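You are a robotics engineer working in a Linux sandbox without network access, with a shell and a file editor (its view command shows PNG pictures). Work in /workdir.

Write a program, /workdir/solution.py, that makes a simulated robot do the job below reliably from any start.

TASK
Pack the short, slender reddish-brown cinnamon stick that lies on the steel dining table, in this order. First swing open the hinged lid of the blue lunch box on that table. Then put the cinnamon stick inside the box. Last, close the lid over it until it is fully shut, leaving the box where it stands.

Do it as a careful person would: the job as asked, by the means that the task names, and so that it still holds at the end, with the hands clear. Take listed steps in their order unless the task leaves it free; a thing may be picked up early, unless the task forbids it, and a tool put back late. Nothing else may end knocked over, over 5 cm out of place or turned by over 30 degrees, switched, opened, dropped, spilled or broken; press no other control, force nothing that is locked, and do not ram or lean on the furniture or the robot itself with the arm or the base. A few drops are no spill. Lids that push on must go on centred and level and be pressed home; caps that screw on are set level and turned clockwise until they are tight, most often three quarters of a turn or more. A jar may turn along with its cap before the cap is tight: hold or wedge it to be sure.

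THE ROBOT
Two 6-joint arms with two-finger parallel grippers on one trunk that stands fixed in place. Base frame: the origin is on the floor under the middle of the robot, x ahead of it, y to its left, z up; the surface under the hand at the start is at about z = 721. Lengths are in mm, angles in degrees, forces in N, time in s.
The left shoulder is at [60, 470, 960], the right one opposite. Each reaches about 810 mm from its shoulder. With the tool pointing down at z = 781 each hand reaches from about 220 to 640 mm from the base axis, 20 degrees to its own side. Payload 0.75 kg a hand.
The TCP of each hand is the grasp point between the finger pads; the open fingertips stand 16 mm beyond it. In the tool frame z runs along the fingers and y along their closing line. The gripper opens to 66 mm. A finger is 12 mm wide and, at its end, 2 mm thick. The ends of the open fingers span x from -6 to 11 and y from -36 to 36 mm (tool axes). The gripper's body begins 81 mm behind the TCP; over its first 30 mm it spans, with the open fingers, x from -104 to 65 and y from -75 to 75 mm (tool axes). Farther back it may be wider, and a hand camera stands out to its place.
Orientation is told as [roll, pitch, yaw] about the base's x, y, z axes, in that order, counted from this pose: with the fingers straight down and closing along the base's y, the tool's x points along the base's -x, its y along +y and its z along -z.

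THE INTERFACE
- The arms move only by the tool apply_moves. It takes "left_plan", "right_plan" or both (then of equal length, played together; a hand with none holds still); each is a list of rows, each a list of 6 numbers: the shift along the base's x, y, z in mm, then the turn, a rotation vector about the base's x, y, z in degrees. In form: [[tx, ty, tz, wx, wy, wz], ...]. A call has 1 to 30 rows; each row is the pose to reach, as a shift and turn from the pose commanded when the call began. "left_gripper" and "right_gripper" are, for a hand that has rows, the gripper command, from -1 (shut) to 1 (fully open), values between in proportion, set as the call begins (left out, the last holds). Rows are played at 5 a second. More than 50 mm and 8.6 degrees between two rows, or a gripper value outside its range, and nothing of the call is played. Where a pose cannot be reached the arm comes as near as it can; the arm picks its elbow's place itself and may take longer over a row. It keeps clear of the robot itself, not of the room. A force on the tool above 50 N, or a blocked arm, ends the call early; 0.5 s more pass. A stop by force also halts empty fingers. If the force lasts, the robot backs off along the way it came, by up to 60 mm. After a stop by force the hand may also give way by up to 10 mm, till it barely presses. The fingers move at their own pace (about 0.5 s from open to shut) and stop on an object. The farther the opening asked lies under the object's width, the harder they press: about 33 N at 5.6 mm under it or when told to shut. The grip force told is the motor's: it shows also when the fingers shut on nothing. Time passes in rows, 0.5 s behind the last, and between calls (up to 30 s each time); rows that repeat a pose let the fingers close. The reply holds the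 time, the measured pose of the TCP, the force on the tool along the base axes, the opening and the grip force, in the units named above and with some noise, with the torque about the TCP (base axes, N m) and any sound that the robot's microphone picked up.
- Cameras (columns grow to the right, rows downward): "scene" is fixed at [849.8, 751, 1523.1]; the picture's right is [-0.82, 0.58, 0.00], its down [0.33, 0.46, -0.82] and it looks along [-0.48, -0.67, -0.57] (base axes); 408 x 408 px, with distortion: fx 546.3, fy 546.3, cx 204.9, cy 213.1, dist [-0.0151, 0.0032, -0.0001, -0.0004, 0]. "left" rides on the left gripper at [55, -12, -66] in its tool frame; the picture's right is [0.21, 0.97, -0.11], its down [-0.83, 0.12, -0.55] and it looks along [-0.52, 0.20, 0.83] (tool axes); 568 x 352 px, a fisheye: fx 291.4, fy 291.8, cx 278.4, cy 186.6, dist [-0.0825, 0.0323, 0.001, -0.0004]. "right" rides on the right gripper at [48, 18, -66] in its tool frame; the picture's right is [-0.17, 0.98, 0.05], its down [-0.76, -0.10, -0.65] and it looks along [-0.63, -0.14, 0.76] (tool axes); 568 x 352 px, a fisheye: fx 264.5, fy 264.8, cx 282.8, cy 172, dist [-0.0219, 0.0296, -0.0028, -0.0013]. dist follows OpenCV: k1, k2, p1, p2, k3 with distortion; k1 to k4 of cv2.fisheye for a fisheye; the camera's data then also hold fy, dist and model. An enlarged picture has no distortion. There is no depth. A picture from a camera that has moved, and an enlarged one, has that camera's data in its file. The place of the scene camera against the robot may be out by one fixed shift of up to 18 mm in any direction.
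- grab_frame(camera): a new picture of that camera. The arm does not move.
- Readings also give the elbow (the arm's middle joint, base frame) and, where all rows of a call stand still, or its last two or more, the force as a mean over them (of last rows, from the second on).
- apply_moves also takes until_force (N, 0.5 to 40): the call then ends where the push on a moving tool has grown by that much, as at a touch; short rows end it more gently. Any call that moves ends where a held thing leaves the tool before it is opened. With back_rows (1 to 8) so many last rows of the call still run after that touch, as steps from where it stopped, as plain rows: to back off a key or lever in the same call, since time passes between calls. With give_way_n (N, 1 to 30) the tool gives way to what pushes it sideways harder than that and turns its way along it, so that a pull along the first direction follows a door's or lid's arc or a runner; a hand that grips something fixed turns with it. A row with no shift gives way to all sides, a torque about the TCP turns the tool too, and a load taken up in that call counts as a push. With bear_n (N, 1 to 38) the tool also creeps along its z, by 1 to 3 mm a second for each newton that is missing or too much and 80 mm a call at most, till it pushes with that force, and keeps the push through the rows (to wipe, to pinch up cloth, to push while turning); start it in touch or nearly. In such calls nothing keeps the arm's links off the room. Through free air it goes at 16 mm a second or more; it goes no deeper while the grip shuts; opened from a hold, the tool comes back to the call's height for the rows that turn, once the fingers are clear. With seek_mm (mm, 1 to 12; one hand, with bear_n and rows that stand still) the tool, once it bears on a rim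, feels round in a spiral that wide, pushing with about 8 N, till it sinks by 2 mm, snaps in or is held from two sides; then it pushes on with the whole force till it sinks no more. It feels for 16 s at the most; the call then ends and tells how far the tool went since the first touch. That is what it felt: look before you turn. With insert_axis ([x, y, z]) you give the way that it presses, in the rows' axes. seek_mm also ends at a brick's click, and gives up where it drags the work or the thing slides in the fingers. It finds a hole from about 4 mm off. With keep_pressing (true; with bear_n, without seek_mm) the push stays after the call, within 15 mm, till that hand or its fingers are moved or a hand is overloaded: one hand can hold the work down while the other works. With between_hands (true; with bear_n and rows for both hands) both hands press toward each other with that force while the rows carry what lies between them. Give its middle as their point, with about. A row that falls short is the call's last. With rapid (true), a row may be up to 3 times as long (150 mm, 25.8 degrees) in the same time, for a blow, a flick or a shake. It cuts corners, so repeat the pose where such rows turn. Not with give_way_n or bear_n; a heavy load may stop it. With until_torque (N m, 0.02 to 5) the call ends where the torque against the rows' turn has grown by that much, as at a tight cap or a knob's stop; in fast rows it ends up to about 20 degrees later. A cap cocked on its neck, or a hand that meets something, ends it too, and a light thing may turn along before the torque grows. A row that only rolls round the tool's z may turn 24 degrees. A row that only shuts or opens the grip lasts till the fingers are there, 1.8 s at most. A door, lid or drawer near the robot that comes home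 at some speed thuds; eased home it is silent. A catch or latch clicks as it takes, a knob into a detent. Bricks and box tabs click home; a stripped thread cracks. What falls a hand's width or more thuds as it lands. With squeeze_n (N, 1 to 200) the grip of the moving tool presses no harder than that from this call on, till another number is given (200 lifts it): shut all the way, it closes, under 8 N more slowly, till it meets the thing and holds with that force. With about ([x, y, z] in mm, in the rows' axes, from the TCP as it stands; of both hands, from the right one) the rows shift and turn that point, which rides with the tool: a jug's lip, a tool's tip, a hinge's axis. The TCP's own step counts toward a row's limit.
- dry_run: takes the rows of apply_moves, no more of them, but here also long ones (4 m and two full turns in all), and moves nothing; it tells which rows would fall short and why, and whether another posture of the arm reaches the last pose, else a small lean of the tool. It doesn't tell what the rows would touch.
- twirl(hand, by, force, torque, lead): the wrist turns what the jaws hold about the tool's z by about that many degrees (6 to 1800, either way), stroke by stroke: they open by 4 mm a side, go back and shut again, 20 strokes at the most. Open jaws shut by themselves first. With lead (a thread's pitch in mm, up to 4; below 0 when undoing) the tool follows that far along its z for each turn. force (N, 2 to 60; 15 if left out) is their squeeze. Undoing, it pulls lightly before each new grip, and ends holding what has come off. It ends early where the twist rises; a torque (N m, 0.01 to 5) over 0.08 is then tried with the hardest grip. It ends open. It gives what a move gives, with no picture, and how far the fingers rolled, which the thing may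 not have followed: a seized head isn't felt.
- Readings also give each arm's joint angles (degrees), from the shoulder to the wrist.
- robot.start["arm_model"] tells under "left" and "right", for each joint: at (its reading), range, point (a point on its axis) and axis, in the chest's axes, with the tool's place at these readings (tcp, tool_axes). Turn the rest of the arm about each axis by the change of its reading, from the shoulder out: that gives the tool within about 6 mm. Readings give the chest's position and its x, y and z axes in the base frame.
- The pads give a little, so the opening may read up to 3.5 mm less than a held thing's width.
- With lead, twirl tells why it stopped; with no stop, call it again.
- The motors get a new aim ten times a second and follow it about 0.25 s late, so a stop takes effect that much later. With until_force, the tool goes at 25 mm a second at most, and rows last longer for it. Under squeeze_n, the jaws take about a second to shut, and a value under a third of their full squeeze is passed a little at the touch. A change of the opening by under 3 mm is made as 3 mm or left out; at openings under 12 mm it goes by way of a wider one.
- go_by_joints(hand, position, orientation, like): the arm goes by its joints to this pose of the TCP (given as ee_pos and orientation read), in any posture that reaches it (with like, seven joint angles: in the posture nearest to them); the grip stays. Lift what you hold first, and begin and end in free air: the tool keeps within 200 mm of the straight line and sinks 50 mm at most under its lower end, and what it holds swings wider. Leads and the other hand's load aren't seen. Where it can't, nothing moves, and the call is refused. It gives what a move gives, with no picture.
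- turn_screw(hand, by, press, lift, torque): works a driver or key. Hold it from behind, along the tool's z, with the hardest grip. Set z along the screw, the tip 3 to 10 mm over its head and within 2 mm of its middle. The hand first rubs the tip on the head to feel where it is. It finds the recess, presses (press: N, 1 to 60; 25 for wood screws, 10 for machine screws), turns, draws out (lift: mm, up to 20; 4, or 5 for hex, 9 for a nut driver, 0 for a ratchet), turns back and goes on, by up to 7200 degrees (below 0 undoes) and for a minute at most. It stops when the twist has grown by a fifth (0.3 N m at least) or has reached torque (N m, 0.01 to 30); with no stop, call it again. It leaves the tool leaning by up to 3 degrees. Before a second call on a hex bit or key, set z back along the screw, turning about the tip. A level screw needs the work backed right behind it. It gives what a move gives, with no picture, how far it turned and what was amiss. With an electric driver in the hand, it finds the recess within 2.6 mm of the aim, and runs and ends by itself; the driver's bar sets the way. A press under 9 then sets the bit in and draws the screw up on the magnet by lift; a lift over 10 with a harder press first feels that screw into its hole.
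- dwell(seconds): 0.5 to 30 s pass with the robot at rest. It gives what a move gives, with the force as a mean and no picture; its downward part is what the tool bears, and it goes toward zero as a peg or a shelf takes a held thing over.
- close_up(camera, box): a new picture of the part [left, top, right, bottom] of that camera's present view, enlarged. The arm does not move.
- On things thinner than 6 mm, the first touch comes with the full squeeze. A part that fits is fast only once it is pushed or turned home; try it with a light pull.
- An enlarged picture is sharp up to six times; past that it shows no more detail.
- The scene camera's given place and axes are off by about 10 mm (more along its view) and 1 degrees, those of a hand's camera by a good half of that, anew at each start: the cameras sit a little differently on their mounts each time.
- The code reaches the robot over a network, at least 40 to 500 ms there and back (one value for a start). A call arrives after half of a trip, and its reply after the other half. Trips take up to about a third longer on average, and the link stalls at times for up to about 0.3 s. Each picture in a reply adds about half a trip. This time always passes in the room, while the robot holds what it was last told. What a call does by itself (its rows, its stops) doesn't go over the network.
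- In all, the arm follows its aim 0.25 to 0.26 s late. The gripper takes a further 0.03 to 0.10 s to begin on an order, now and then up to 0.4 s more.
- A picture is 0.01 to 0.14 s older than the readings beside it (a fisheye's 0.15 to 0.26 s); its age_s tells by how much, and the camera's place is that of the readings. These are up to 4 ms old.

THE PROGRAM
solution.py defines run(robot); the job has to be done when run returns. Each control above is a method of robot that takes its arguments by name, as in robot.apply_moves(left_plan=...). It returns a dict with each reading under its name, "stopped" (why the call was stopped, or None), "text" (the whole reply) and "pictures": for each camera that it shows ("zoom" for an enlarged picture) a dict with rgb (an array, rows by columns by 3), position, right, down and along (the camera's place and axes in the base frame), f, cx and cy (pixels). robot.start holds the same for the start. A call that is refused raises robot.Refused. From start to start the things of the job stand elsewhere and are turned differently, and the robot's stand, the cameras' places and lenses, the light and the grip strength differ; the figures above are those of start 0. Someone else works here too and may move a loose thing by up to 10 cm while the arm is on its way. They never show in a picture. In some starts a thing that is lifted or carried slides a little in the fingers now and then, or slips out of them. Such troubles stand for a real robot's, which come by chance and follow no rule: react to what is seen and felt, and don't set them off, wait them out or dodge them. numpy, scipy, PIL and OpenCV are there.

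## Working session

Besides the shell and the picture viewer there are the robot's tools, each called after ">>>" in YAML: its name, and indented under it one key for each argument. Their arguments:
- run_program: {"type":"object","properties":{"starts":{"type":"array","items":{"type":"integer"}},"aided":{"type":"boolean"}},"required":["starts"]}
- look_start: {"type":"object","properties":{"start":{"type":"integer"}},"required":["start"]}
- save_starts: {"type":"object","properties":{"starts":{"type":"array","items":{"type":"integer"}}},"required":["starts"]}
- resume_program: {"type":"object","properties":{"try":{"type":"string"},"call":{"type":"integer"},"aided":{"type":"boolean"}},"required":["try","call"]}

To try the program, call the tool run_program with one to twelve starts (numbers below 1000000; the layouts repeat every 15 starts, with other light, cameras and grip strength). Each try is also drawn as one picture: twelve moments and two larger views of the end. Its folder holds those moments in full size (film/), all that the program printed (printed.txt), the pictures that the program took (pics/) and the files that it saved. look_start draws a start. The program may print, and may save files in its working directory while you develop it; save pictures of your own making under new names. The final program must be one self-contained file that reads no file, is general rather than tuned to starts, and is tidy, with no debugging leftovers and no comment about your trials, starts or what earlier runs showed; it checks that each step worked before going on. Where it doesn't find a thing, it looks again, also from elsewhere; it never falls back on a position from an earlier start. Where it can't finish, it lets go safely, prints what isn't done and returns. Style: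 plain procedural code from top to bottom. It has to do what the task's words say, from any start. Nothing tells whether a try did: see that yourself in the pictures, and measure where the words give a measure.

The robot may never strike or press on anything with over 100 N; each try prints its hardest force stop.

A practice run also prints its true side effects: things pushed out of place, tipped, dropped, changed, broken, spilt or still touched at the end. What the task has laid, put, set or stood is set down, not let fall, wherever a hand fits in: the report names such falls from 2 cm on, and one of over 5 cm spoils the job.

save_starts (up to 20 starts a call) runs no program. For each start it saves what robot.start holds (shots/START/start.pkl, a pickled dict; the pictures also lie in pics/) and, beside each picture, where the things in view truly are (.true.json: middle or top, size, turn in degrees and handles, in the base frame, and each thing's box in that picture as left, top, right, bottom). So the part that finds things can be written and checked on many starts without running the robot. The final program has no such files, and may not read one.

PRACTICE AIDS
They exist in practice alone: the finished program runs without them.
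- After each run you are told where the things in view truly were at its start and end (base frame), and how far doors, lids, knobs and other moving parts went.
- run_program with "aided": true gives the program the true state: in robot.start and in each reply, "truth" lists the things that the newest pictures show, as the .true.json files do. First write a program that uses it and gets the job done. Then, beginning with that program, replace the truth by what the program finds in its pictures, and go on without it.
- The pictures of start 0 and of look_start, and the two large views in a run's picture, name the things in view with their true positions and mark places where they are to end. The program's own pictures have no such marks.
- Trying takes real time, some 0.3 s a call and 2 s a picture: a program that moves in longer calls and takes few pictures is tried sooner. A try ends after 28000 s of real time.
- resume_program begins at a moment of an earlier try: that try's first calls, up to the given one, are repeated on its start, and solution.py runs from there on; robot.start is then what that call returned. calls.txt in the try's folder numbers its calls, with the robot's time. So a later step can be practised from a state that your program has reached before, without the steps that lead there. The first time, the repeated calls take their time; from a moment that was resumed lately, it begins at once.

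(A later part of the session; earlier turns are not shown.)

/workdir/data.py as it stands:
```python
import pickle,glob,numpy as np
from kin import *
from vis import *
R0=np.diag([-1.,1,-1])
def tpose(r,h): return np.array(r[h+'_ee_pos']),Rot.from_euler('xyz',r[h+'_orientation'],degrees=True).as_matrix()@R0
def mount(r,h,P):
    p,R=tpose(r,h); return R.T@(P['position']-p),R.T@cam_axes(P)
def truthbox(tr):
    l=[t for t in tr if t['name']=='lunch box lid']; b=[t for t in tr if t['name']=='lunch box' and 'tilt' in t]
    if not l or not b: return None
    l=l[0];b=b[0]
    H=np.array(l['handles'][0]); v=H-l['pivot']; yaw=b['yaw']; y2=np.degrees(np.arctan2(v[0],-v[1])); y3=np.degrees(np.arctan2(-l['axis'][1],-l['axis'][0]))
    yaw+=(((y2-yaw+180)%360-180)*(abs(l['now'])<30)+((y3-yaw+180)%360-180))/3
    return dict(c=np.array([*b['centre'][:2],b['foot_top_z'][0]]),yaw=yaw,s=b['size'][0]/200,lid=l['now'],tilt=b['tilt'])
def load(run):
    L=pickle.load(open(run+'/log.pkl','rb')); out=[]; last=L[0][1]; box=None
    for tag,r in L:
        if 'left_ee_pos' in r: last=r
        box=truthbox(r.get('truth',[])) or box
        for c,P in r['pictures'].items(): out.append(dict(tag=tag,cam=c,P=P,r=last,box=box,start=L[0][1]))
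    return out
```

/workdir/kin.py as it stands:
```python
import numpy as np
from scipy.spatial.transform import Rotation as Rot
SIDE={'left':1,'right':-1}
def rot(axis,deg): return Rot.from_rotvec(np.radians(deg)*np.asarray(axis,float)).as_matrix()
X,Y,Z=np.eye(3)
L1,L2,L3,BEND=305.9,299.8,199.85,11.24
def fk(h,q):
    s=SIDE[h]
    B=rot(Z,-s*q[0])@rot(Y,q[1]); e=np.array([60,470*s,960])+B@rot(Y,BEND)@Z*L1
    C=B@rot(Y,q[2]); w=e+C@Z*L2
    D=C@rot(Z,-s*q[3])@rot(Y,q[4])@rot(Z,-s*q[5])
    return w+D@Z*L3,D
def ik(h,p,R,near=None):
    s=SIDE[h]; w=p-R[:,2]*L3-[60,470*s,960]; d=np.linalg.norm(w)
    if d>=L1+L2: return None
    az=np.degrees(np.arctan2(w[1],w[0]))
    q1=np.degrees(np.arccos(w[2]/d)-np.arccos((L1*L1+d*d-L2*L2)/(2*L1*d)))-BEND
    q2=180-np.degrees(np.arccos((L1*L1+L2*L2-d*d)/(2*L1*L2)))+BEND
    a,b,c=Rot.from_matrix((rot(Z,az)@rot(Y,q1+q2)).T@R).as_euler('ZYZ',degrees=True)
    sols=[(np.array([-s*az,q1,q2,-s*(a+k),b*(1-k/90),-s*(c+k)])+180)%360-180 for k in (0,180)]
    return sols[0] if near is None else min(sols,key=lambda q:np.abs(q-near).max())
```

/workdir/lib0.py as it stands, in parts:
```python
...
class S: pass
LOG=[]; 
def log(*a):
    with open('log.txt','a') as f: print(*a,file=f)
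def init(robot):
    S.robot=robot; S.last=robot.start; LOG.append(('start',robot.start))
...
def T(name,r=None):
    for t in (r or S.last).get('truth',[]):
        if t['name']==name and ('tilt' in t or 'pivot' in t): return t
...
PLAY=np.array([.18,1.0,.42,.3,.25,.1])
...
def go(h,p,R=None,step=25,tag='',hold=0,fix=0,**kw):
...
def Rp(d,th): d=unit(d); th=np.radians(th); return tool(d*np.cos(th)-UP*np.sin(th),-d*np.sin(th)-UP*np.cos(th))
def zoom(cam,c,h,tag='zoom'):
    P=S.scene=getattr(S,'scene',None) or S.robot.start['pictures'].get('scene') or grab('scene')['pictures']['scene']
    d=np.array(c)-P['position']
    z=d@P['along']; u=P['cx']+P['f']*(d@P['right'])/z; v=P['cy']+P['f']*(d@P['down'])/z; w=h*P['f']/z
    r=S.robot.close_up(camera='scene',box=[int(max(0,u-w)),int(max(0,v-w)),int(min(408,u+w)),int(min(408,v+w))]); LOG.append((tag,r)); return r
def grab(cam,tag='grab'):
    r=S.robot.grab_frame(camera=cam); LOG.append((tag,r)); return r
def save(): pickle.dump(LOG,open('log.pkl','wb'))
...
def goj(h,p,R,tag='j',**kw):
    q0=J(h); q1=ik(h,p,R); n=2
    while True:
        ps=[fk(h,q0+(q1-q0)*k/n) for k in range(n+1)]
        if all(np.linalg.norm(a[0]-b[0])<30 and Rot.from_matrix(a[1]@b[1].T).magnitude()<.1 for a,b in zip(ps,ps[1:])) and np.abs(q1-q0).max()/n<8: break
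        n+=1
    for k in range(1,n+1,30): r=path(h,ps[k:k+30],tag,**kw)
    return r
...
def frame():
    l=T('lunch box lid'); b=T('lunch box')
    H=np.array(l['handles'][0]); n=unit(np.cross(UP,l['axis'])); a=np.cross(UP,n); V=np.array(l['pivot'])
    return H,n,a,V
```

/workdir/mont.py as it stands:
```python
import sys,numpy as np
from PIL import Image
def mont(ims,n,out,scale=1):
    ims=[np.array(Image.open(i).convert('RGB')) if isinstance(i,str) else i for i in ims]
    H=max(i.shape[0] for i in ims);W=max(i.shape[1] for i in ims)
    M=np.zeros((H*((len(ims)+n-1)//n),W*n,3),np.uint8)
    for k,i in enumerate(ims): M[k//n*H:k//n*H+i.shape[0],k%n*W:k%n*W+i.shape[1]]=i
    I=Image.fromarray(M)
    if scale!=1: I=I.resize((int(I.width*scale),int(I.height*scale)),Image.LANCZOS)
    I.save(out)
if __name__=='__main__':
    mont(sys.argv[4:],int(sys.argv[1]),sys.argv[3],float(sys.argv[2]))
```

View /workdir/pics/a.png

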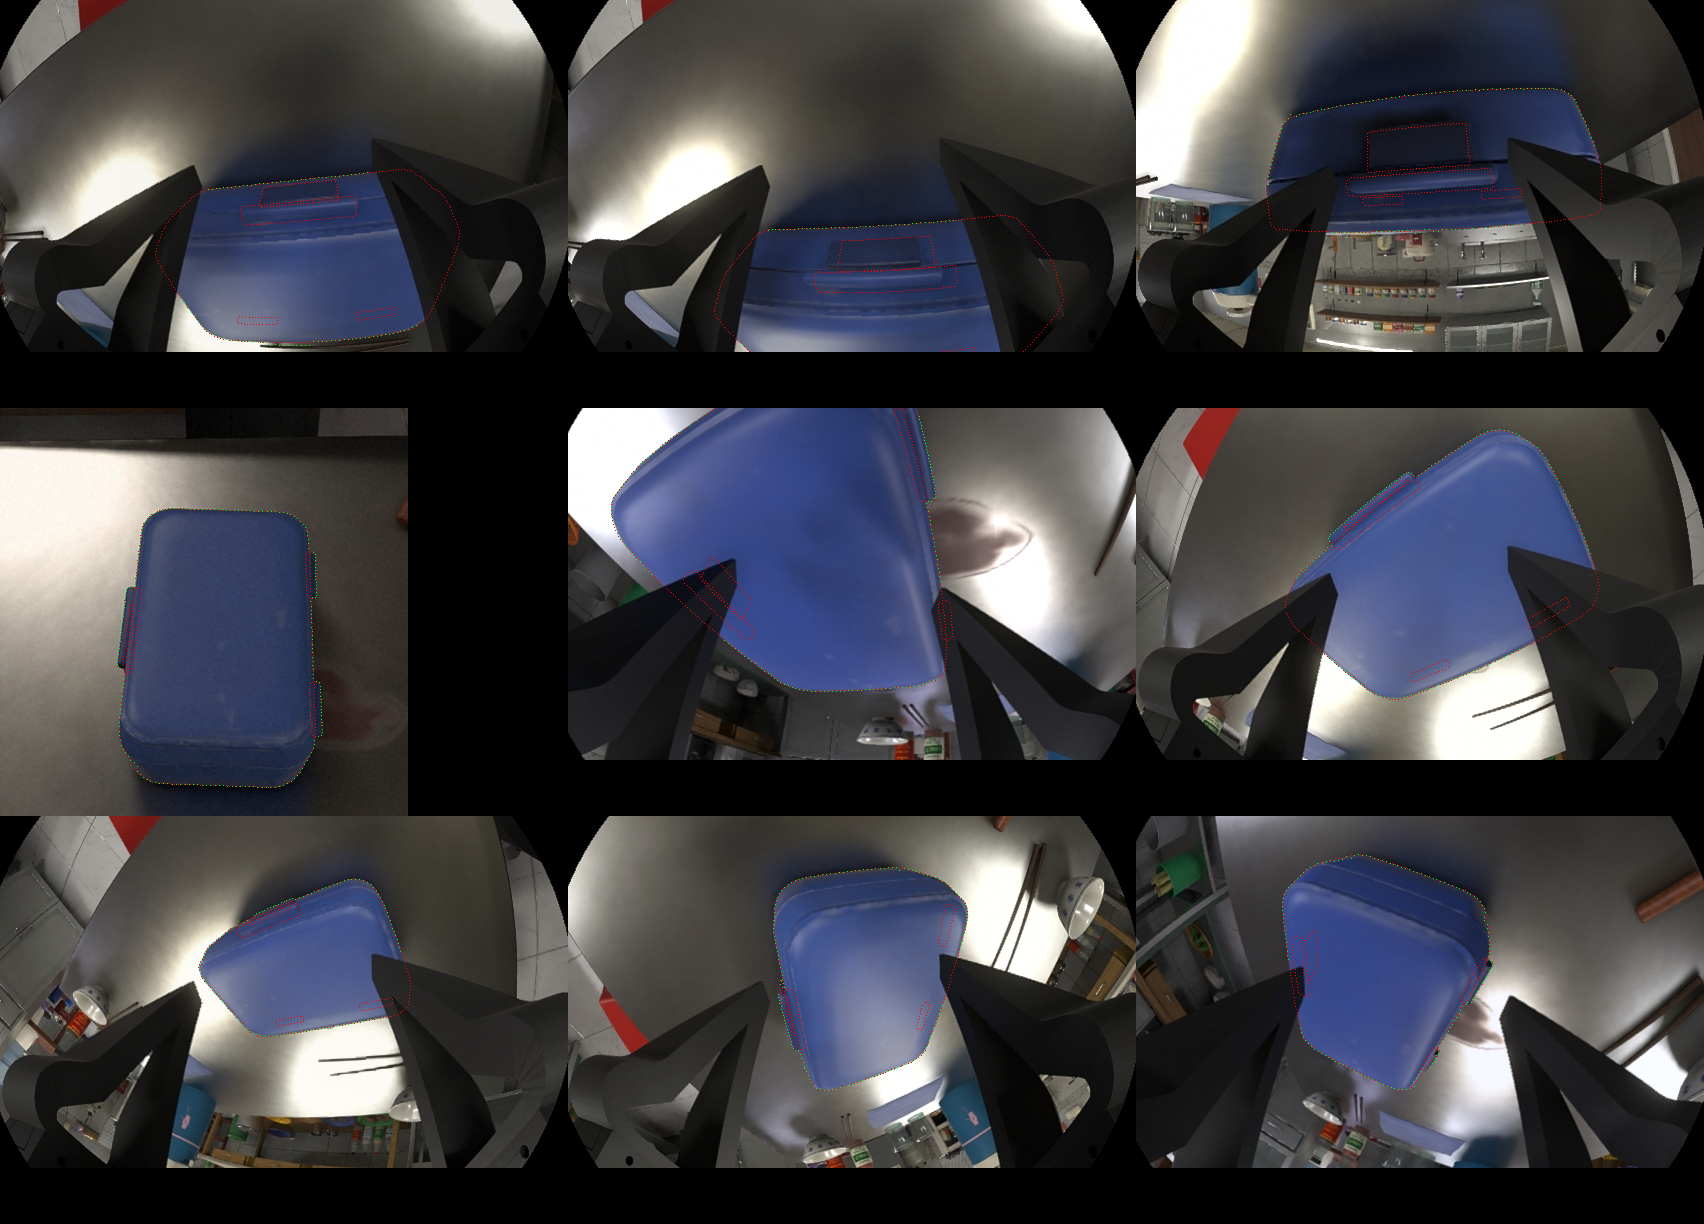

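```bash
cd /workdir && cat afit.py; python3 afit.py; cat e6.py; cat runs/008_start11/log.txt | cut -c1-200
```

```text
from data import *
from bfit import cam
np.set_printoptions(suppress=True,linewidth=170)
O=[o for o in pickle.load(open('O.pkl','rb')) if o['cam']!='zoom' and '010' in o['run']]
prev={}
for o in O:
    h=o['cam']; R,t=cam(o,o['x']); b=o['box']; A=(R/b['s']@rot(Z,b['yaw']).T).T; c=b['c']-A@t; mc,mA=o['seat']; Rt=A@mA.T; pt=c-Rt@mc
    p,Rr=tpose(o['r'],h); q=ik(h,p,Rr); qt=ik(h,pt,Rt,q); key=(o['run'],h)
    q0=prev.get(key,q); prev[key]=q
    if o['run'][-2:] in('11','t5'): print(o['run'][-2:],h[0],q.round(),(pt-p).round(),Rot.from_matrix(Rt@Rr.T).as_rotvec(degrees=True).round(1),(qt-q).round(1),np.sign(q-q0).astype(int))
    o.update(q=q,pt=pt,Rt=Rt,sg=np.sign(q-q0))
def grav(h,q):
    def U(q):
        s=SIDE[h]; B=rot(Z,-s*q[0])@rot(Y,q[1]); e=B@rot(Y,BEND)@Z*L1; w=e+B@rot(Y,q[2])@Z*L2; D=fk(h,q)[1]
        return (.8*e[2]*.7+.75*(e[2]+w[2])/2+.85*(w[2]+D[2,2]*85-D[2,0]*8))*9.81e-3
    return np.array([(U(q+e*.01)-U(q))/np.radians(.01) for e in np.eye(6)])
for o in O: o['g']=grav(o['cam'],o['q'])
keys=sorted(prev)
for mode in range(5):
  def res(x):
    out=[]
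    for o in O:
        k=keys.index((o['run'],o['cam'])); dq=x[18+6*k:24+6*k].copy()
        if mode>=1: dq-=x[:6]*o['g']
        if mode in(2,4): dq-=x[6:12]*np.tanh(o['g']/.05)
        if mode>=3: dq-=x[12:18]*o['sg']
        p,R=fk(o['cam'],o['q']+dq); out.append(np.r_[p-o['pt'],Rot.from_matrix(R@o['Rt'].T).as_rotvec(degrees=True)*3])
    return np.r_[np.concatenate(out),x*.05]
  f=least_squares(res,np.zeros(18+48),loss='soft_l1',max_nfev=12); r=f.fun[:-66].reshape(-1,6)
  print(mode,(np.median(np.abs(r),0)*1.5).round(2),f.x[:18].round(2))
  if mode in(1,2): print(f.x[18:].reshape(-1,6).round(1))
11 l [50. 48. 62. -2. 52. 20.] [-2.  5.  1.] [ 0.1  0.6 -0.4] [-0.4 -1.   1.7  0.7 -0.3 -1. ] [0 0 0 0 0 0]
11 l [ 61.  38.  84. -34.  41.  55.] [ 0.  8. -1.] [ 0.7  0.9 -0.4] [-0.7 -0.8  1.3  1.3 -0.1 -1.9] [ 1 -1  1 -1 -1  1]
11 l [55. 31. 89. -3. 34. 62.] [ 0.  6. -0.] [ 0.7  0.2 -0.2] [-0.4 -0.5  0.7  0.1  0.4 -0.8] [-1 -1  1  1 -1  1]
11 l [  38.   48.   59.   15.   52. -109.] [3. 6. 1.] [-0.   1.  -0.7] [-1.   0.2 -0.7  1.2  1.7 -1.8] [-1  1 -1  1  1 -1]
11 l [  35.   25.   89.   22.   35. -128.] [ 2.  8. -1.] [-0.3  0.9 -0.6] [-1.3 -0.1  0.1  2.3  1.3 -2.9] [-1 -1  1  1 -1 -1]
11 l [44. 39. 70. 13. 58.  7.] [-1.  5.  1.] [-0.4  0.6 -0.4] [-0.6 -0.7  1.1  1.1 -0.  -1.4] [ 1  1 -1 -1  1  1]
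11 l [ 41.  42.  62.  11.  64. -34.] [1. 5. 1.] [-0.3  0.9 -0.9] [-0.9 -0.2  0.1  1.2  0.9 -1.9] [-1  1 -1 -1  1 -1]
11 r [ 44.  56.  38.  -0.  87. -18.] [-3.  4.  0.] [-0.3 -3.3  0.6] [ 1.3 -2.5  4.8 -2.6 -4.4  1.1] [0 0 0 0 0 0]
11 r [ 46.  22.  88.  -8.  55. -19.] [-4.  7.  3.] [-0.5 -3.1  1.4] [ 1.9 -0.8  1.3 -3.5 -2.   2.2] [ 1 -1  1 -1 -1 -1]
11 r [46. 26. 99. 14. 31. 29.] [-6.  7.  2.] [-0.5 -2.8  1.5] [ 1.9 -0.6  0.9 -3.8 -2.2  2.3] [-1  1  1  1 -1  1]
11 r [49. 43. 63. -5. 64. 16.] [-4.  7.  2.] [-0.2 -3.3  1.3] [ 1.7 -1.1  2.1 -3.2 -2.8  1.6] [ 1  1 -1 -1  1 -1]
11 r [ 28.  18. 119.  80.  36. -31.] [-9.  3. -3.] [-2.7 -1.6  1.3] [ 1.9 -1.1  1.  -2.5 -2.6  1. ] [-1 -1  1  1 -1 -1]
11 r [  30.   39.   66.   19.   61. -121.] [-1.  2. -0.] [-1.6 -2.3  0.8] [ 1.1 -0.7  1.2 -2.6 -1.8  0.4] [ 1  1 -1 -1  1 -1]
11 r [ 33.  24.  97.  16.  32. -97.] [-5.  4.  1.] [-0.9 -2.6  1.3] [ 1.4 -1.   1.8 -2.8 -2.7  1.1] [ 1 -1  1 -1 -1  1]
t5 l [40. 31. 95. -0. 34. -0.] [-1.  5.  1.] [-0.8  0.8  1.1] [-0.7 -0.6  0.9  1.6 -0.2 -0.5] [0 0 0 0 0 0]
t5 l [ 55.  30.  91. -21.  47.  72.] [-2.  4. -2.] [-0.4  0.9  1.1] [-0.3 -0.4  0.8  1.  -0.1  0.3] [ 1 -1 -1 -1  1  1]
t5 l [  30.   35.   80.   16.   49. -122.] [3. 5. 3.] [-1.8  1.3  0.5] [-1.4 -0.  -0.3  2.9  1.1 -2. ] [-1  1 -1  1  1 -1]
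t5 l [  17.   18.  119.   73.   26. -159.] [6. 6. 4.] [-1.5  0.5  1.1] [-1.5  0.1 -0.7  0.4  1.6  0.4] [-1 -1  1  1 -1 -1]
t5 l [ 37.  37.  59.  -2.  83. -49.] [-2.  3.  3.] [-1.7  1.5 -0.1] [-1.  -0.7  0.6  2.3  0.2 -1.4] [ 1  1 -1 -1  1  1]
t5 l [ 35.  33.  71.  -2.  69. -69.] [1. 5. 1.] [-2.3  2.1  0.2] [-1.8 -0.2  0.   3.5  0.6 -2.5] [-1 -1  1  1 -1 -1]
t5 l [41. 33. 82. -2. 59. -3.] [-1.  3.  2.] [-1.3  1.4  0.7] [-0.9 -0.6  0.6  2.2  0.2 -1.2] [ 1  1  1 -1 -1  1]
t5 r [53. 56. 45. -2. 59. 17.] [ 1. -8.  2.] [2.  2.7 0.8] [-1.7 -2.   3.4  4.7 -1.4 -3.7] [0 0 0 0 0 0]
t5 r [50. 44. 51.  7. 75. 15.] [-2. -6.  4.] [3.6 2.2 1.5] [-1.8 -2.7  4.7  4.8 -2.7 -4.4] [-1 -1  1  1  1 -1]
t5 r [ 64.  47.  61. -24.  47. 110.] [ 0. -7. -2.] [-0.1  2.7 -0.2] [-1.1 -0.7  1.   3.8  0.4 -2.6] [ 1  1  1 -1 -1  1]
t5 r [ 41.  45.  52.  13.  67. -55.] [ 2. -7.  6.] [3.6 1.8 1.1] [-2.1 -1.7  2.7  5.1 -0.9 -4.4] [-1 -1 -1  1  1 -1]
t5 r [ 54.  35.  78. -26.  41. -48.] [  1. -14.  -2.] [ 0.9  2.8 -0.3] [-2.  -1.5  2.1  4.9 -0.8 -4. ] [ 1 -1  1 -1 -1  1]
t5 r [ 67.  45.  57. -21.  50. 132.] [ 1. -9. -3.] [0.2 2.4 0.5] [-1.3 -1.5  2.7  3.5 -1.2 -2.6] [ 1  1 -1  1  1  1]
t5 r [ 57.  56.  44. -12.  63.  17.] [-1. -9. -0.] [1.5 3.2 0.9] [-1.6 -2.3  4.   4.4 -1.8 -3.3] [-1  1 -1  1  1 -1]
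0 [1.8  1.67 0.78 0.77 1.05 0.67] [0. 0. 0. 0. 0. 0. 0. 0. 0. 0. 0. 0. 0. 0. 0. 0. 0. 0.]
1 [1.59 1.43 0.74 0.81 1.27 0.5 ] [ 0.    0.02  0.19  1.02  0.25 -1.45  0.   -0.    0.   -0.   -0.    0.    0.   -0.    0.    0.    0.    0.  ]
[[ 1.4  0.1 -1.2 -3.6  0.3 -0.9]
 [-0.8 -1.9  2.   2.7 -2.4 -5.3]
 [-0.7 -0.7  0.2  1.2  0.2 -1.8]
 [ 1.5 -0.8  0.3 -2.7 -2.   1.1]
 [-1.1 -0.5 -0.4  2.4  0.4 -1.5]
 [-1.7 -1.8  1.9  4.5 -1.  -3.6]
 [ 0.4  0.3 -1.6 -1.3  1.2  2.8]
 [ 0.4 -0.8  0.3 -0.5 -1.1 -2.4]]
2 [1.63 1.4  0.73 0.82 1.31 0.5 ] [ 0.    0.02  0.2   0.58  0.33 -4.34 -0.   -0.68  0.15  0.07 -0.03  0.18 -0.   -0.   -0.   -0.   -0.    0.  ]
[[ 1.4  0.8 -1.3 -3.6  0.4 -0.9]
 [-0.8 -1.2  1.8  2.7 -2.4 -5.3]
 [-0.7 -0.   0.   1.2  0.2 -1.8]
 [ 1.5 -0.1  0.2 -2.7 -2.   1.1]
 [-1.1  0.2 -0.6  2.4  0.4 -1.5]
 [-1.7 -1.1  1.7  4.5 -1.  -3.6]
 [ 0.4  1.  -1.8 -1.3  1.2  2.8]
 [ 0.4 -0.2  0.1 -0.5 -1.1 -2.4]]
3 [1.51 1.33 0.74 0.75 1.08 0.55] [ 0.   -0.01  0.21  0.75 -0.18 -0.19 -0.    0.    0.   -0.   -0.    0.   -0.09  0.01  0.03 -0.09  0.06 -0.1 ]
4 [1.51 1.25 0.67 0.76 1.13 0.6 ] [ 0.    0.02  0.11  0.25  0.11 -0.02 -0.   -0.67  0.43  0.09 -0.07 -0.14 -0.1   0.02  0.03 -0.1   0.04 -0.12]
def run(robot):
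    init(robot)
    try:
        H,n,a,V=frame()
        h='right' if n[1]<0 else 'left'; s=SIDE[h]
        d=rot(Z,25*s)@-n
        R=Rp(d,14)@rot(Z,90*s)
        lo=np.sign(-R[2,1])
        log(ik(h,H,R),R)
        tip=lambda t,R: t-R[:,2]*16-R[:,1]*33*lo
        goj(h,H+n*60+UP*130,Rp(d,30)@rot(Z,90*s),tag='above',grip=1)
        goj(h,tip(H+n*25+UP*10,R),R)
        go(h,tip(H+n*25-UP*9,R),R,tag='e',fix=2); grab(h)
        for d in (5,0,-3,-6,-9,-12):
            go(h,tip(H+n*d-UP*9,R),R,tag=f'in{d}',step=3)
            if (frame()[0]-H)@n<-.8: break
        grab(h); zoom('scene',H,70)
        t0=H+n*d-UP*9
        for z in (5,10,15,20,25,30,40,50):
            go(h,tip(t0+UP*z-n*max(0,z-10)**2/270,R),R,tag=f'up{z}',step=3)
            if z in(25,50): grab(h); zoom('scene',H,150)
    finally: save()
[ 29.40828938  54.44324637  99.62537697 136.91553295  55.76398622
 107.92968714] [[ 9.06307787e-01 -1.02240611e-01  4.10064693e-01]
 [-4.22618262e-01 -2.19255698e-01  8.79386572e-01]
 [-2.15448931e-16 -9.70295726e-01 -2.41921896e-01]]
above [409. -83. 962.] F [3. 2. 6.] op 66.1  lid (-0.0, 768.0) box ([499.0, -23.0, 740.0], 0.0, 0) 
above [ 497. -153.  897.] F [3. 1. 5.] op 66.1  lid (-0.0, 768.0) box ([499.0, -23.0, 740.0], 0.0, 0) 
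j [ 494. -126.  814.] F [-11.  -5.   7.] op 66.1  lid (-0.0, 768.0) box ([499.0, -23.0, 740.0], 0.0, 0) 
e [ 497. -125.  795.] F [-11.  -4.  10.] op 66.1  lid (-0.0, 768.0) box ([499.0, -23.0, 740.0], 0.0, 0) 
    err [ 0.9 -0.5 -0.3] [ 0.  -0.1 -0.4] [ 26.  49. 106. 134.  57. 108.]
in5 [ 496. -105.  794.] F [-11.  -6.   8.] op 66.1  lid (-0.0, 768.0) box ([499.0, -23.0, 740.0], 0.0, 0) 
    err [ 0.5  0.  -1.2] [ 0.  -0.  -0.3] [ 28.  49. 104. 136.  55. 109.]
in0 [ 495. -101.  794.] F [-10.  -7.   6.] op 66.1  lid (-0.0, 768.0) box ([499.0, -20.0, 740.0], -1.0, 0) 
    err [-0.7 -0.9 -0.9] [-0.2  0.2  0.2] [ 29.  49. 103. 135.  55. 110.]
up5 [495. -99. 797.] F [ 10.   4. -13.] op 66.1  lid (-0.0, 768.0) box ([499.0, -18.0, 740.0], -1.0, 0) 
    err [-0.9  1.  -3. ] [-0.1  0.2  0.3] [ 29.  49. 103. 135.  55. 110.]
up10 [ 498. -100.  807.] F [  8.   5. -12.] op 66.1  lid (-0.0, 768.0) box ([500.0, -17.0, 740.0], -1.0, 0) 
    err [ 2.1 -0.7  1.8] [ 0.3 -0.1 -0.2] [ 29.  48. 104. 135.  54. 110.]
up15 [493. -99. 808.] F [ 10.   6. -14.] op 66.1  lid (0.0, 768.0) box ([498.0, -16.0, 740.0], -2.0, 0) 
    err [-2.5  1.  -2.2] [-0.2 -0.1  0.6] [ 29.  47. 104. 134.  54. 110.]
up20 [ 498. -101.  814.] F [ 10.   7. -14.] op 66.1  lid (0.0, 775.0) box ([499.0, -18.0, 743.0], 0.0, 3) 
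    err [ 1.8 -1.2 -0.6] [-0.1  0.4 -0.4] [ 29.  46. 105. 135.  53. 111.]
up25 [494. -97. 820.] F [ 12.   6. -13.] op 66.1  lid (0.0, 780.0) box ([498.0, -17.0, 746.0], -1.0, 5) 
    err [-1.3  1.6  0. ] [-0.2 -0.1  0.2] [ 29.  45. 105. 134.  53. 111.]
up30 [496. -99. 824.] F [ 10.   7. -14.] op 66.1  lid (0.0, 785.0) box ([498.0, -19.0, 748.0], 0.0, 7) 
    err [-0.  -0.8 -0.7] [-0.1 -0.2  0.1] [ 29.  45. 105. 134.  53. 112.]
up40 [496. -96. 834.] F [ 11.   6. -14.] op 66.1  lid (0.0, 794.0) box ([498.0, -18.0, 752.0], 0.0, 12) 
    err [-0.1  1.  -0.6] [-0.  -0.1 -0. ] [ 29.  43. 105. 134.  52. 113.]
up50 [496. -94. 845.] F [ 12.   7. -13.] op 66.1  lid (0.0, 805.0) box ([498.0, -20.0, 757.0], 1.0, 17) 
    err [ 0.5 -0.5  0.3] [-0. -0. -0.] [ 29.  42. 105. 133.  51. 114.]
```

```bash
cd /workdir && cat > lib1.py <<'EOF'
S.d={'left':np.zeros(6),'right':np.zeros(6)}
DD={499:([-0.7,-0.7,0.6,1.2,0.4,-1.8],[1.5,-0.8,0.7,-2.7,-1.9,1.1]),460:([1.4,.1,-.8,-3.6,.4,-.9],[-.8,-1.9,2.4,2.7,-2.3,-5.3]),502:([-1.1,-.5,0,2.4,.5,-1.5],[-1.7,-1.8,2.3,4.5,-.9,-3.6]),459:([.4,.3,-1.2,-1.3,1.3,2.8],[.4,-.8,.7,-.5,-1,-2.4])}
def known():
    x=T('lunch box')['centre']; k=min(DD,key=lambda k:abs(k-x[0])+(k==459)*(x[1]>0)*9+(k==460)*(x[1]<0)*9); S.d=dict(zip(SIDE,map(np.array,DD[k])))
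    for h in SIDE: S.d[h][2]+=.35
rawpose=pose
def J(h): return ik(h,*rawpose(h),np.delete(S.last[h+'_joint angles'],2))+S.d[h]
def pose(h): return fk(h,J(h))
def path(h,poses,tag='',**kw):
    q0=q=J(h); b=S.b[h]; d=S.d[h]; p0,Ra=fk(h,q+b-d); rows=[]
    for p,R in poses:
        q1=ik(h,p,R,q); b=np.clip(b+10*(q1-q),-PLAY,PLAY); q=q1; p,R=fk(h,q+b-d)
        rows.append([*map(float,p-p0),*map(float,Rot.from_matrix(R@Ra.T).as_rotvec(degrees=True))])
    if 'grip' in kw: kw[h+'_gripper']=kw.pop('grip')
    S.last=S.robot.apply_moves(**{h+'_plan':rows},**kw); LOG.append((tag,S.last)); rep(h,tag)
    S.b[h]=np.where(np.abs(J(h)-q0)>0.15,np.sign(b)*PLAY,np.clip(q+b-J(h),-PLAY,PLAY))
    return S.last
def raw(h,rows,tag='',**kw):
    if 'grip' in kw: kw[h+'_gripper']=kw.pop('grip')
    S.last=S.robot.apply_moves(**{h+'_plan':[[float(v) for v in (list(r)+[0,0,0])[:6]] for r in rows]},**kw); LOG.append((tag,S.last)); rep(h,tag)
def rep(h,tag):
    r=S.last; l=T('lunch box lid'); b=T('lunch box'); o='left' if h=='right' else 'right'
    snd=[x for x in r['text'].split('\n') if 'sound' in x.lower() or 'heard' in x.lower() or 'click' in x]
    log(tag,np.round(pose(h)[0]).astype(int),'F',np.round(r[h+'_force']).astype(int),'op',r[h+'_opening'],'|',np.round(pose(o)[0]).astype(int),np.round(r[o+'_force']).astype(int),(r['stopped'] or '')[:40],'lid',l and (l['now'],l['handles'][0][2]),b and (np.int32(b['centre']).tolist(),b['yaw'],b.get('tilt')),*snd)
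EOF
cat > e10.py <<'EOF'
def run(robot):
    init(robot); known()
    try:
        H,n,a,V=frame()
        h='right' if n[1]<0 else 'left'; s=SIDE[h]; o='left' if h=='right' else 'right'
        Rb=Rp((V-[60,-470*s,0])*[1,1,0],80); pb=V+n*17+UP*27-Rb[:,2]*16-Rb[:,0]*3.4
        goj(o,pb+UP*50,Rb,grip=-1); go(o,pb+UP*4,Rb,fix=1)
        raw(o,[[0,0,0]]*8,'press',bear_n=20,keep_pressing=True); log(S.last['text'])
        d=rot(Z,25*s)@-n
        R=Rp(d,14)@rot(Z,90*s)
        lo=np.sign(-R[2,1])
        tip=lambda t,R: t-R[:,2]*16-R[:,1]*33*lo
        goj(h,H+n*90+UP*130,Rp(d,30)@rot(Z,90*s),tag='above',grip=1)
        goj(h,tip(H+n*25+UP*10,R),R)
        go(h,tip(H+n*25-UP*12,R),R,tag='e',fix=2); grab(h)
        go(h,tip(H-n*6-UP*12,R),R,tag=f'in',step=3)
        grab(h); zoom('scene',H-n*60,150)
        for z in range(10):
            raw(h,[UP*2.5,UP*5],f'up{z}')
            if z in(5,9): grab(h); zoom('scene',H-n*60,150)
    finally: save()
EOF
cat kin.py lib0.py lib1.py e10.py > solution.py
```

```text
(no output)
```

>>> run_program:
  starts: [11]
  aided: true

```text
start 11: the program ran to its end; ended at 34 s after 26 calls; force stops 0; side effects: lunch box is still touched; lunch box lid is still touched; picture: runs/012_start11/film.png
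truly, at the start (base frame, mm): lunch box lid middle [499.0, -25.0, 785.0], turned to -0.0 degrees (shut 0.0, open 105.0); cinnamon quill middle [331.0, 141.0, 725.0], turned 64.0 degrees; chopstick middle [478.0, 206.0, 722.0], turned -5.0 degrees; chopstick middle [474.0, 241.0, 722.0], turned 3.0 degrees; used rice bowl middle [433.0, 347.0, 746.0], turned -72.0 degrees; lunch box middle [499.0, -23.0, 740.0], turned 0.0 degrees; table drawer middle [408.0, 102.0, 622.0], slid to 0.0 (shut 0.0, open 255.0)
truly, at the end (base frame, mm): lunch box lid middle [520.0, -32.0, 789.0], turned to -0.0 degrees (shut 0.0, open 105.0); cinnamon quill middle [331.0, 141.0, 725.0], turned 64.0 degrees; lunch box middle [520.0, -33.0, 744.0], turned 0.0 degrees; chopstick middle [478.0, 206.0, 722.0], turned -5.0 degrees; table drawer middle [408.0, 102.0, 622.0], slid to 0.0 (shut 0.0, open 255.0); chopstick middle [474.0, 241.0, 722.0], turned 3.0 degrees; used rice bowl middle [433.0, 347.0, 746.0], turned -72.0 degrees
truly, parts that move: lunch box lid turns from 0 (shut) to 105 (open) degrees: -0 at the start, -0 to -0 on the way, -0 at the end; table drawer slides from 0 (shut) to 255 (open) mm: 0 at the start, 0 to 0 on the way, 0 at the end
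```

```bash
cd /workdir && cat runs/012*/log.txt | cut -c1-220
```

```text
j [495  34 848] F [-21  20   1] op 0.0 | [ 314 -163 1084] [8 8 7]  lid (-0.0, 768.0) ([499, -23, 740], 0.0, 0)
 [500  30 812] F [ 8 -8 10] op 0.0 | [ 314 -163 1084] [8 8 7]  lid (-0.0, 768.0) ([500, -23, 740], 0.0, 0)
    err [0.4 0.  1.7] [-0.2  0.  -0.1] [45. 61. 38. -0. 71.  1.]
 [501  29 812] F [ 12 -12  10] op 0.0 | [ 314 -163 1084] [8 8 7]  lid (-0.0, 768.0) ([501, -24, 740], 0.0, 0)
    err [ 1.2 -0.6  1.7] [-0.1 -0.3 -0.2] [45. 61. 38. -0. 71.  1.]
press [510  19 812] F [-9  9 21] op 0.0 | [ 314 -163 1084] [7 7 8]  lid (-0.0, 768.0) ([510, -34, 740], 0.0, 0)
time_s: 6.8
left_ee_pos: [509.2, 14.3, 810.4]
left_orientation: [0.9, -13.6, -43.4]
left_force: [-8.8, 9.4, 21.0]
left_mean force: [-11.23, 12.5, 16.62]
left_still pressing with: 20
left_wrist_torque: [0.23, 0.43, -0.02]
left_opening: 0.0
left_finger_force: 26.1
left_joint angles: [45.9, 63.6, 0.0, 33.3, -1.6, 69.6, 2.9]
left_elbow: [266.0, 258.0, 1040.1]
right_ee_pos: [313.4, -165.1, 1083.8]
right_orientation: [-0.5, 0.4, 0.1]
right_force: [7.4, 7.4, 7.9]
right_mean force: [7.34, 7.99, 8.02]
right_wrist_torque: [-0.28, 0.28, 0.02]
right_opening: 66.1
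right_finger_force: 0.1
right_joint angles: [50.2, 8.0, 0.0, 75.3, 0.1, 97.3, 50.1]
right_elbow: [125.1, -392.0, 1249.0]
left joints allow a turn about the tool's z of: [170.0, -170.0]
chest position: [-0.3, 0.1, 960.0]
chest axes: [[1.0, 0.0, 0.0004], [0.0, 1.0, 0.0], [-0.0004, 0.0, 1.0]]
above [ 409 -106  957] F [3 1 6] op 66.1 | [512  17 812] [-16  17  23]  lid (-0.0, 768.0) ([512, -37, 740], 0.0, 0)
above [ 497 -184  898] F [4 1 5] op 66.1 | [512  17 812] [-17  17  24]  lid (-0.0, 768.0) ([513, -37, 740], 0.0, 0)
j [ 494 -126  813] F [-10  -5   8] op 66.1 | [512  17 812] [-17  17  24]  lid (-0.0, 768.0) ([513, -37, 740], 0.0, 0)
e [ 495 -125  792] F [-10  -4   9] op 66.1 | [512  17 812] [-17  18  24]  lid (-0.0, 768.0) ([513, -37, 740], 0.0, 0)
    err [-1.   0.2  0.1] [ 0.1  0.1 -0.2] [ 26.  49. 106. 134.  58. 108.]
in [ 506 -105  790] F [-15 -17  12] op 65.8 | [518  21 812] [-16  18  25]  lid (-0.0, 768.0) ([520, -32, 740], 1.0, 0)
    err [ 10.  -11.   -2.1] [-0.2 -0.  -2. ] [ 28.  50. 102. 137.  54. 109.]
up0 [ 506 -105  789] F [ -5 -10   3] op 65.8 | [518  22 812] [-16  18  24]  lid (-0.0, 768.0) ([520, -32, 740], 1.0, 0)
up1 [ 505 -105  788] F [ 5 -5 -7] op 65.8 | [518  21 812] [-16  19  25]  lid (-0.0, 768.0) ([520, -32, 740], 1.0, 0)
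up2 [ 505 -104  787] F [ 13   0 -14] op 66.1 | [518  21 812] [-16  19  25]  lid (-0.0, 768.0) ([520, -32, 740], 1.0, 0)
up3 [ 503 -104  788] F [ 14   1 -17] op 66.1 | [518  21 812] [-16  20  25]  lid (-0.0, 768.0) ([520, -32, 740], 1.0, 0)
up4 [ 502 -104  789] F [ 14   0 -17] op 66.1 | [518  21 812] [-15  18  25]  lid (-0.0, 768.0) ([519, -32, 740], 1.0, 0)
up5 [ 500 -105  792] F [ 14   1 -19] op 66.1 | [518  21 812] [-14  19  26]  lid (-0.0, 768.0) ([519, -32, 740], 1.0, 0)
up6 [ 500 -105  794] F [ 13   0 -20] op 66.1 | [518  21 812] [-16  19  25]  lid (-0.0, 769.0) ([519, -32, 740], 1.0, 0)
up7 [ 499 -105  798] F [ 14   1 -21] op 66.1 | [518  22 812] [-15  18  26]  lid (-0.0, 769.0) ([519, -32, 740], 1.0, 0)
up8 [ 499 -105  803] F [ 14   1 -21] op 66.1 | [518  22 812] [-14  18  25]  lid (-0.0, 771.0) ([520, -32, 741], 1.0, 1)
up9 [ 499 -105  808] F [ 12   0 -19] op 66.1 | [519  24 812] [-19  24  25]  lid (0.0, 776.0) ([520, -33, 744], 0.0, 4)
```

```bash
cd /workdir && ls runs/012*/pics/*.png; python3 mont.py 3 0.9 pics/a.png $(ls runs/012*/pics/*zoom.png) $(ls runs/012*/pics/*right.png | tail -3)
```

```text
runs/012_start11/pics/000_left.png
runs/012_start11/pics/000_right.png
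runs/012_start11/pics/000_scene.png
runs/012_start11/pics/012_right.png
runs/012_start11/pics/014_right.png
runs/012_start11/pics/015_zoom.png
runs/012_start11/pics/023_right.png
runs/012_start11/pics/024_zoom.png
runs/012_start11/pics/030_right.png
runs/012_start11/pics/031_zoom.png
```

View /workdir/pics/a.png

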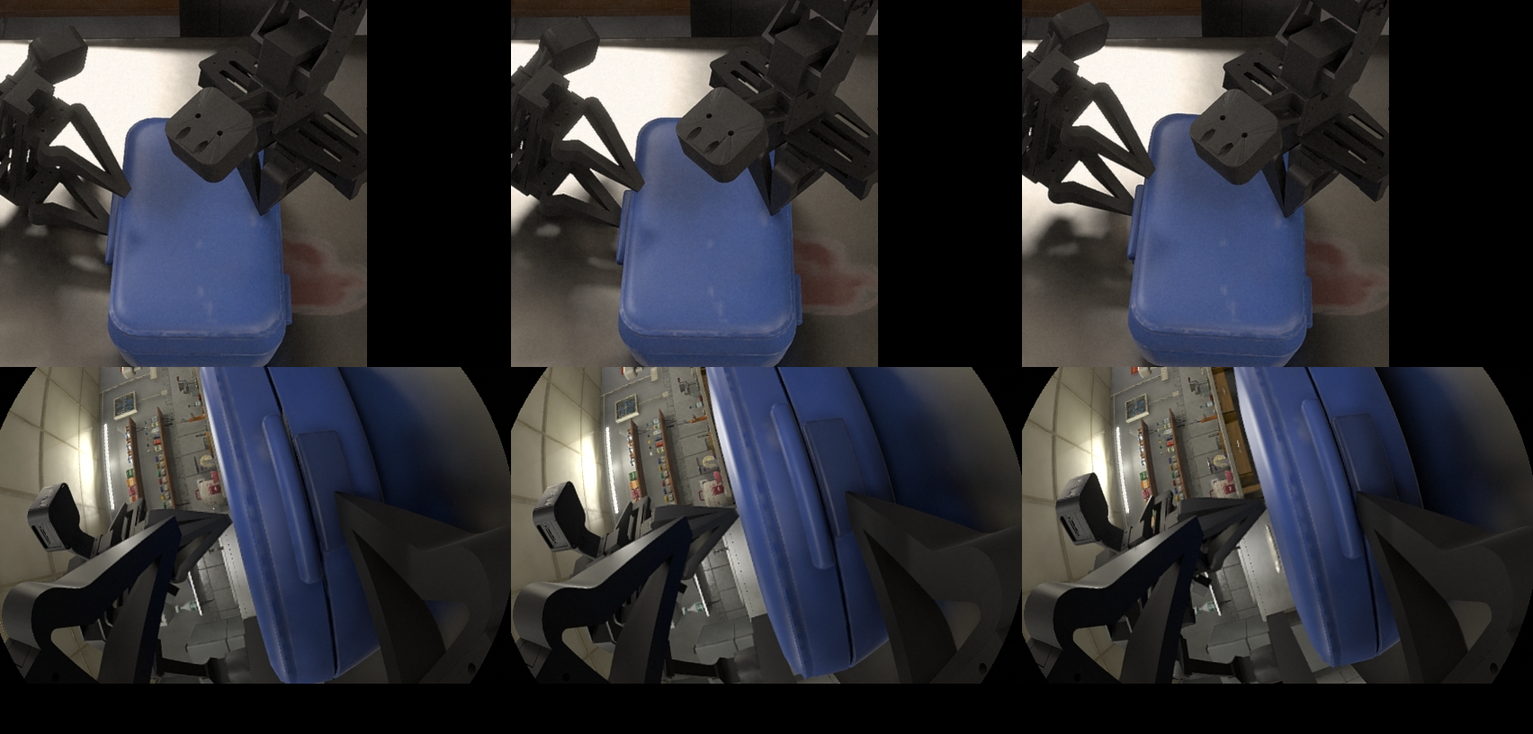

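```bash
cd /workdir && head -c 1500 runs/012_start11/calls.txt; ls runs/012_start11
```

```text
1 2.6 s apply_moves
2 3.7 s apply_moves
3 4.5 s apply_moves
4 6.8 s apply_moves
5 13.6 s apply_moves
6 16.6 s apply_moves
7 18.3 s apply_moves
8 19.1 s apply_moves
9 19.3 s grab_frame
10 22.2 s apply_moves
11 22.4 s grab_frame
12 22.6 s close_up
13 23.8 s apply_moves
14 24.8 s apply_moves
15 25.9 s apply_moves
16 26.9 s apply_moves
17 27.9 s apply_moves
18 29.0 s apply_moves
19 29.1 s grab_frame
20 29.4 s close_up
21 30.5 s apply_moves
22 31.5 s apply_moves
23 32.6 s apply_moves
24 33.6 s apply_moves
25 33.8 s grab_frame
26 34.0 s close_up
calls.txt
film
film.png
log.pkl
log.txt
pics
printed.txt
solution.py
```

```bash
cd /workdir && cat > e11.py <<'EOF'
def run(robot):
    init(robot); known()
    am=robot.apply_moves; ROWS=[]
    class W:
        def apply_moves(self,**kw):
            r=am(**kw); r['kw']=kw; return r
        def __getattr__(self,k): return getattr(robot,k)
    S.robot=W()
    try:
        rng=np.random.default_rng(0); h='right'; tz=T('lunch box')['foot_top_z'][0]
        raw(h,[[0,0,0]]*3,'still')
        for pitch,roll in ((90,0),(45,0),(40,40)):
            R=Rp([1,1,0],pitch)@rot(Z,roll); p=np.array([400,-190,tz+16*np.sin(np.radians(pitch))])
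            goj(h,p+UP*40,R,grip=-1); go(h,p,R)
            for k in range(3): raw(h,[-UP*5,-UP*10,-UP*10],'down')
            for v in (X,-X,-X,X,Y,-Y,-Y,Y): raw(h,[v*6,v*12,v*12],'side')
            for v in (Z,-Z): raw(h,[np.r_[0,0,0,v*6]]*2,'turn')
            raw(h,[UP*35,UP*70,UP*70],'up')
    finally: save()
EOF
cat kin.py lib0.py lib1.py e11.py > solution.py
```

```text
(no output)
```

>>> run_program:
  starts: [11]
  aided: true

```text
start 11: the program ran to its end; ended at 67 s after 49 calls; force stops 5, the hardest at 50 N; side effects: none; picture: runs/013_start11/film.png
truly, at the start (base frame, mm): lunch box lid middle [499.0, -25.0, 785.0], turned to -0.0 degrees (shut 0.0, open 105.0); cinnamon quill middle [331.0, 141.0, 725.0], turned 64.0 degrees; chopstick middle [478.0, 206.0, 722.0], turned -5.0 degrees; chopstick middle [474.0, 241.0, 722.0], turned 3.0 degrees; used rice bowl middle [433.0, 347.0, 746.0], turned -72.0 degrees; lunch box middle [499.0, -23.0, 740.0], turned 0.0 degrees; table drawer middle [408.0, 102.0, 622.0], slid to 0.0 (shut 0.0, open 255.0)
truly, at the end (base frame, mm): lunch box lid middle [499.0, -25.0, 785.0], turned to -0.0 degrees (shut 0.0, open 105.0); cinnamon quill middle [331.0, 141.0, 725.0], turned 64.0 degrees; lunch box middle [499.0, -23.0, 740.0], turned 0.0 degrees; table drawer middle [408.0, 102.0, 622.0], slid to 0.0 (shut 0.0, open 255.0); chopstick middle [478.0, 206.0, 722.0], turned -5.0 degrees; chopstick middle [474.0, 241.0, 722.0], turned 3.0 degrees; used rice bowl middle [433.0, 347.0, 746.0], turned -72.0 degrees
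truly, parts that move: lunch box lid turns from 0 (shut) to 105 (open) degrees: -0 at the start, -0 to -0 on the way, -0 at the end; table drawer slides from 0 (shut) to 255 (open) mm: 0 at the start, 0 to 0 on the way, 0 at the end
```

```bash
cd /workdir && cat > kfit.py <<'EOF'
from data import *
np.set_printoptions(suppress=True,linewidth=170,precision=2)
L=pickle.load(open(glob.glob('runs/013*')[0]+'/log.pkl','rb')); h='right'
def jac(h,q):
    p,R=fk(h,q); out=[]
    for e in np.eye(6)*.01:
        p1,R1=fk(h,q+e); out.append(np.r_[(p1-p)/1000,Rot.from_matrix(R1@R.T).as_rotvec()]/np.radians(.01))
    return np.array(out)
pc,Rc=tpose(L[0][1],h); D=[];TT=[]
for tag,r in L:
    if 'kw' in r:
        row=np.array(r['kw'][h+'_plan'][-1]); pc=pc+row[:3]; Rc=Rot.from_rotvec(row[3:],degrees=True).as_matrix()@Rc
    q=ik(h,*tpose(r,h),np.delete(r[h+'_joint angles'],2)); qc=ik(h,pc,Rc,q); tau=-jac(h,q)@np.r_[r[h+'_force'],r[h+'_wrist_torque']]
    D.append(qc-q);TT.append(tau)
    if len(D)<20 or r['stopped']: print(tag,qc-q,tau,r[h+'_force'],r['stopped'])
D=np.array(D);TT=np.array(TT)
import matplotlib; matplotlib.use('Agg'); import matplotlib.pyplot as plt
f,ax=plt.subplots(2,3,figsize=(12,6))
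for k,a in enumerate(ax.flat): a.scatter(D[:,k],TT[:,k],c=np.arange(len(D))); print(np.polyfit(D[:,k],TT[:,k],1))
plt.savefig('pics/a.png')
EOF
python3 kfit.py
```

```text
start [0. 0. 0. 0. 0. 0.] [ 0.44  0.13 -0.06  0.24 -0.09 -0.01] [0.4, -1.2, 0.0] None
still [ 0.02 -0.01 -0.05  0.01  0.2   0.12] [0.18 1.54 3.93 0.03 1.85 0.  ] [7.5, 8.3, 8.3] None
j [ 0.36  1.13 -0.75 -1.32 -0.04  1.23] [ 0.    2.41  2.43 -0.01  0.52  0.04] [3.7, 2.8, 4.4] None
 [ 0.64  1.85 -2.   -1.25 -0.59  1.35] [ 0.53  1.94 -6.6   0.19 -4.71 -0.  ] [-18.1, -16.0, 16.3] None
down [ 0.59  3.2  -2.19 -1.1  -1.74  1.18] [ 0.45  7.43 -7.52  0.05 -7.53 -0.1 ] [-25.8, -21.7, 35.6] None
down [ 0.81  4.57 -2.35 -1.22 -2.96  1.38] [0.17 0.09 0.56 0.12 0.23 0.05] [1.8, 0.8, -0.4] stopped in row 2 (right hand): the force on the tool passed its limit at 50 N (the readings are from after the stop); the commanded pose is now the measured one
down [ 0.81  6.   -2.75 -1.3  -3.4   1.45] [ 0.49  4.35  0.84  0.09 -1.12 -0.04] [-1.6, -2.6, 12.5] None
side [ 0.05  6.51 -4.03 -1.57 -3.47  1.44] [-1.51  2.98 -8.12 -0.38 -6.04  0.05] [-26.3, -16.6, 21.7] None
side [ 0.92  5.81 -2.33 -1.31 -3.44  2.06] [0.18 7.49 4.59 0.04 0.21 0.06] [4.1, 2.5, 16.1] None
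side [ 1.75  5.6  -1.58 -0.84 -2.33  1.99] [2.7  6.87 9.66 0.84 3.86 0.07] [20.4, 8.1, 5.8] None
side [ 0.79  6.23 -3.17 -1.15 -2.39  1.44] [ 0.28  2.54 -3.21  0.25 -2.59  0.05] [-10.9, -9.6, 12.4] None
side [ 1.65  6.29 -3.46 -0.46 -3.82  1.38] [ 2.86  2.28 -8.01  0.83 -5.76 -0.1 ] [-19.2, -23.3, 19.5] None
side [ 0.65  5.68 -2.03 -0.86 -3.86  0.86] [0.54 7.02 4.75 0.19 0.56 0.01] [5.3, 2.6, 14.2] None
side [-0.3   5.48 -1.43 -1.55 -2.91  0.85] [-2.07  6.8   9.06 -0.69  3.51  0.05] [12.3, 15.6, 6.4] None
side [ 0.76  6.06 -2.81 -1.11 -2.78  1.38] [ 0.44  1.71 -3.34  0.18 -2.44  0.04] [-10.1, -9.4, 10.1] None
turn [ 0.73  6.   -2.74 -1.37 -2.79  0.94] [ 0.41  2.42 -3.31  0.08 -2.64 -0.08] [-11.0, -9.7, 12.2] None
turn [ 0.74  6.02 -2.72 -1.1  -2.84  1.84] [ 0.56  4.08  0.4   0.21 -0.95  0.06] [-2.9, -4.1, 11.6] None
up [ 0.79  2.89 -1.64 -1.16 -3.4   1.49] [-0.02 -3.18 -1.18 -0.06  0.65  0.01] [0.5, 0.5, -8.6] None
j [ 0.85  5.12 -1.78  5.29  4.35 -4.46] [-0.01 -3.52  1.43 -0.    0.14  0.06] [8.6, 6.4, -12.5] None
down [   1.72   10.02   -5.13 -173.96  -72.82  175.23] [ 0.51 -0.35 -0.66 -0.04  0.08  0.04] [-0.8, -2.3, -0.4] stopped in row 3 (right hand): the force on the tool passed its limit at 50 N (the readings are from after the stop); the commanded pose is now the measured one
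down [   1.91   13.28   -7.03 -173.81  -76.92  175.1 ] [ 0.58 -0.3  -1.31 -0.01  0.16  0.07] [-2.5, -3.8, 0.7] stopped in row 3 (right hand): the force on the tool passed its limit at 50 N (the readings are from after the stop); the commanded pose is now the measured one
down [  0.09  16.7  -10.08  -0.63   1.75  -0.98] [ 0.45 -0.65 -0.42 -0.05  0.07  0.03] [0.0, -1.6, -1.7] stopped in row 3 (right hand): the force on the tool passed its limit at 50 N (the readings are from after the stop); the commanded pose is now the measured one
down [  0.02  19.55 -12.57  -1.16   0.39  -0.89] [ 0.33 -0.14 -1.5   0.02  0.19  0.05] [-3.2, -3.7, 1.9] stopped in row 3 (right hand): the force on the tool passed its limit at 50 N (the readings are from after the stop); the commanded pose is now the measured oneTraceback (most recent call last):
  File "/workdir/kfit.py", line 17, in <module>
    import matplotlib; matplotlib.use('Agg'); import matplotlib.pyplot as plt
    ^^^^^^^^^^^^^^^^^
ModuleNotFoundError: No module named 'matplotlib'
```

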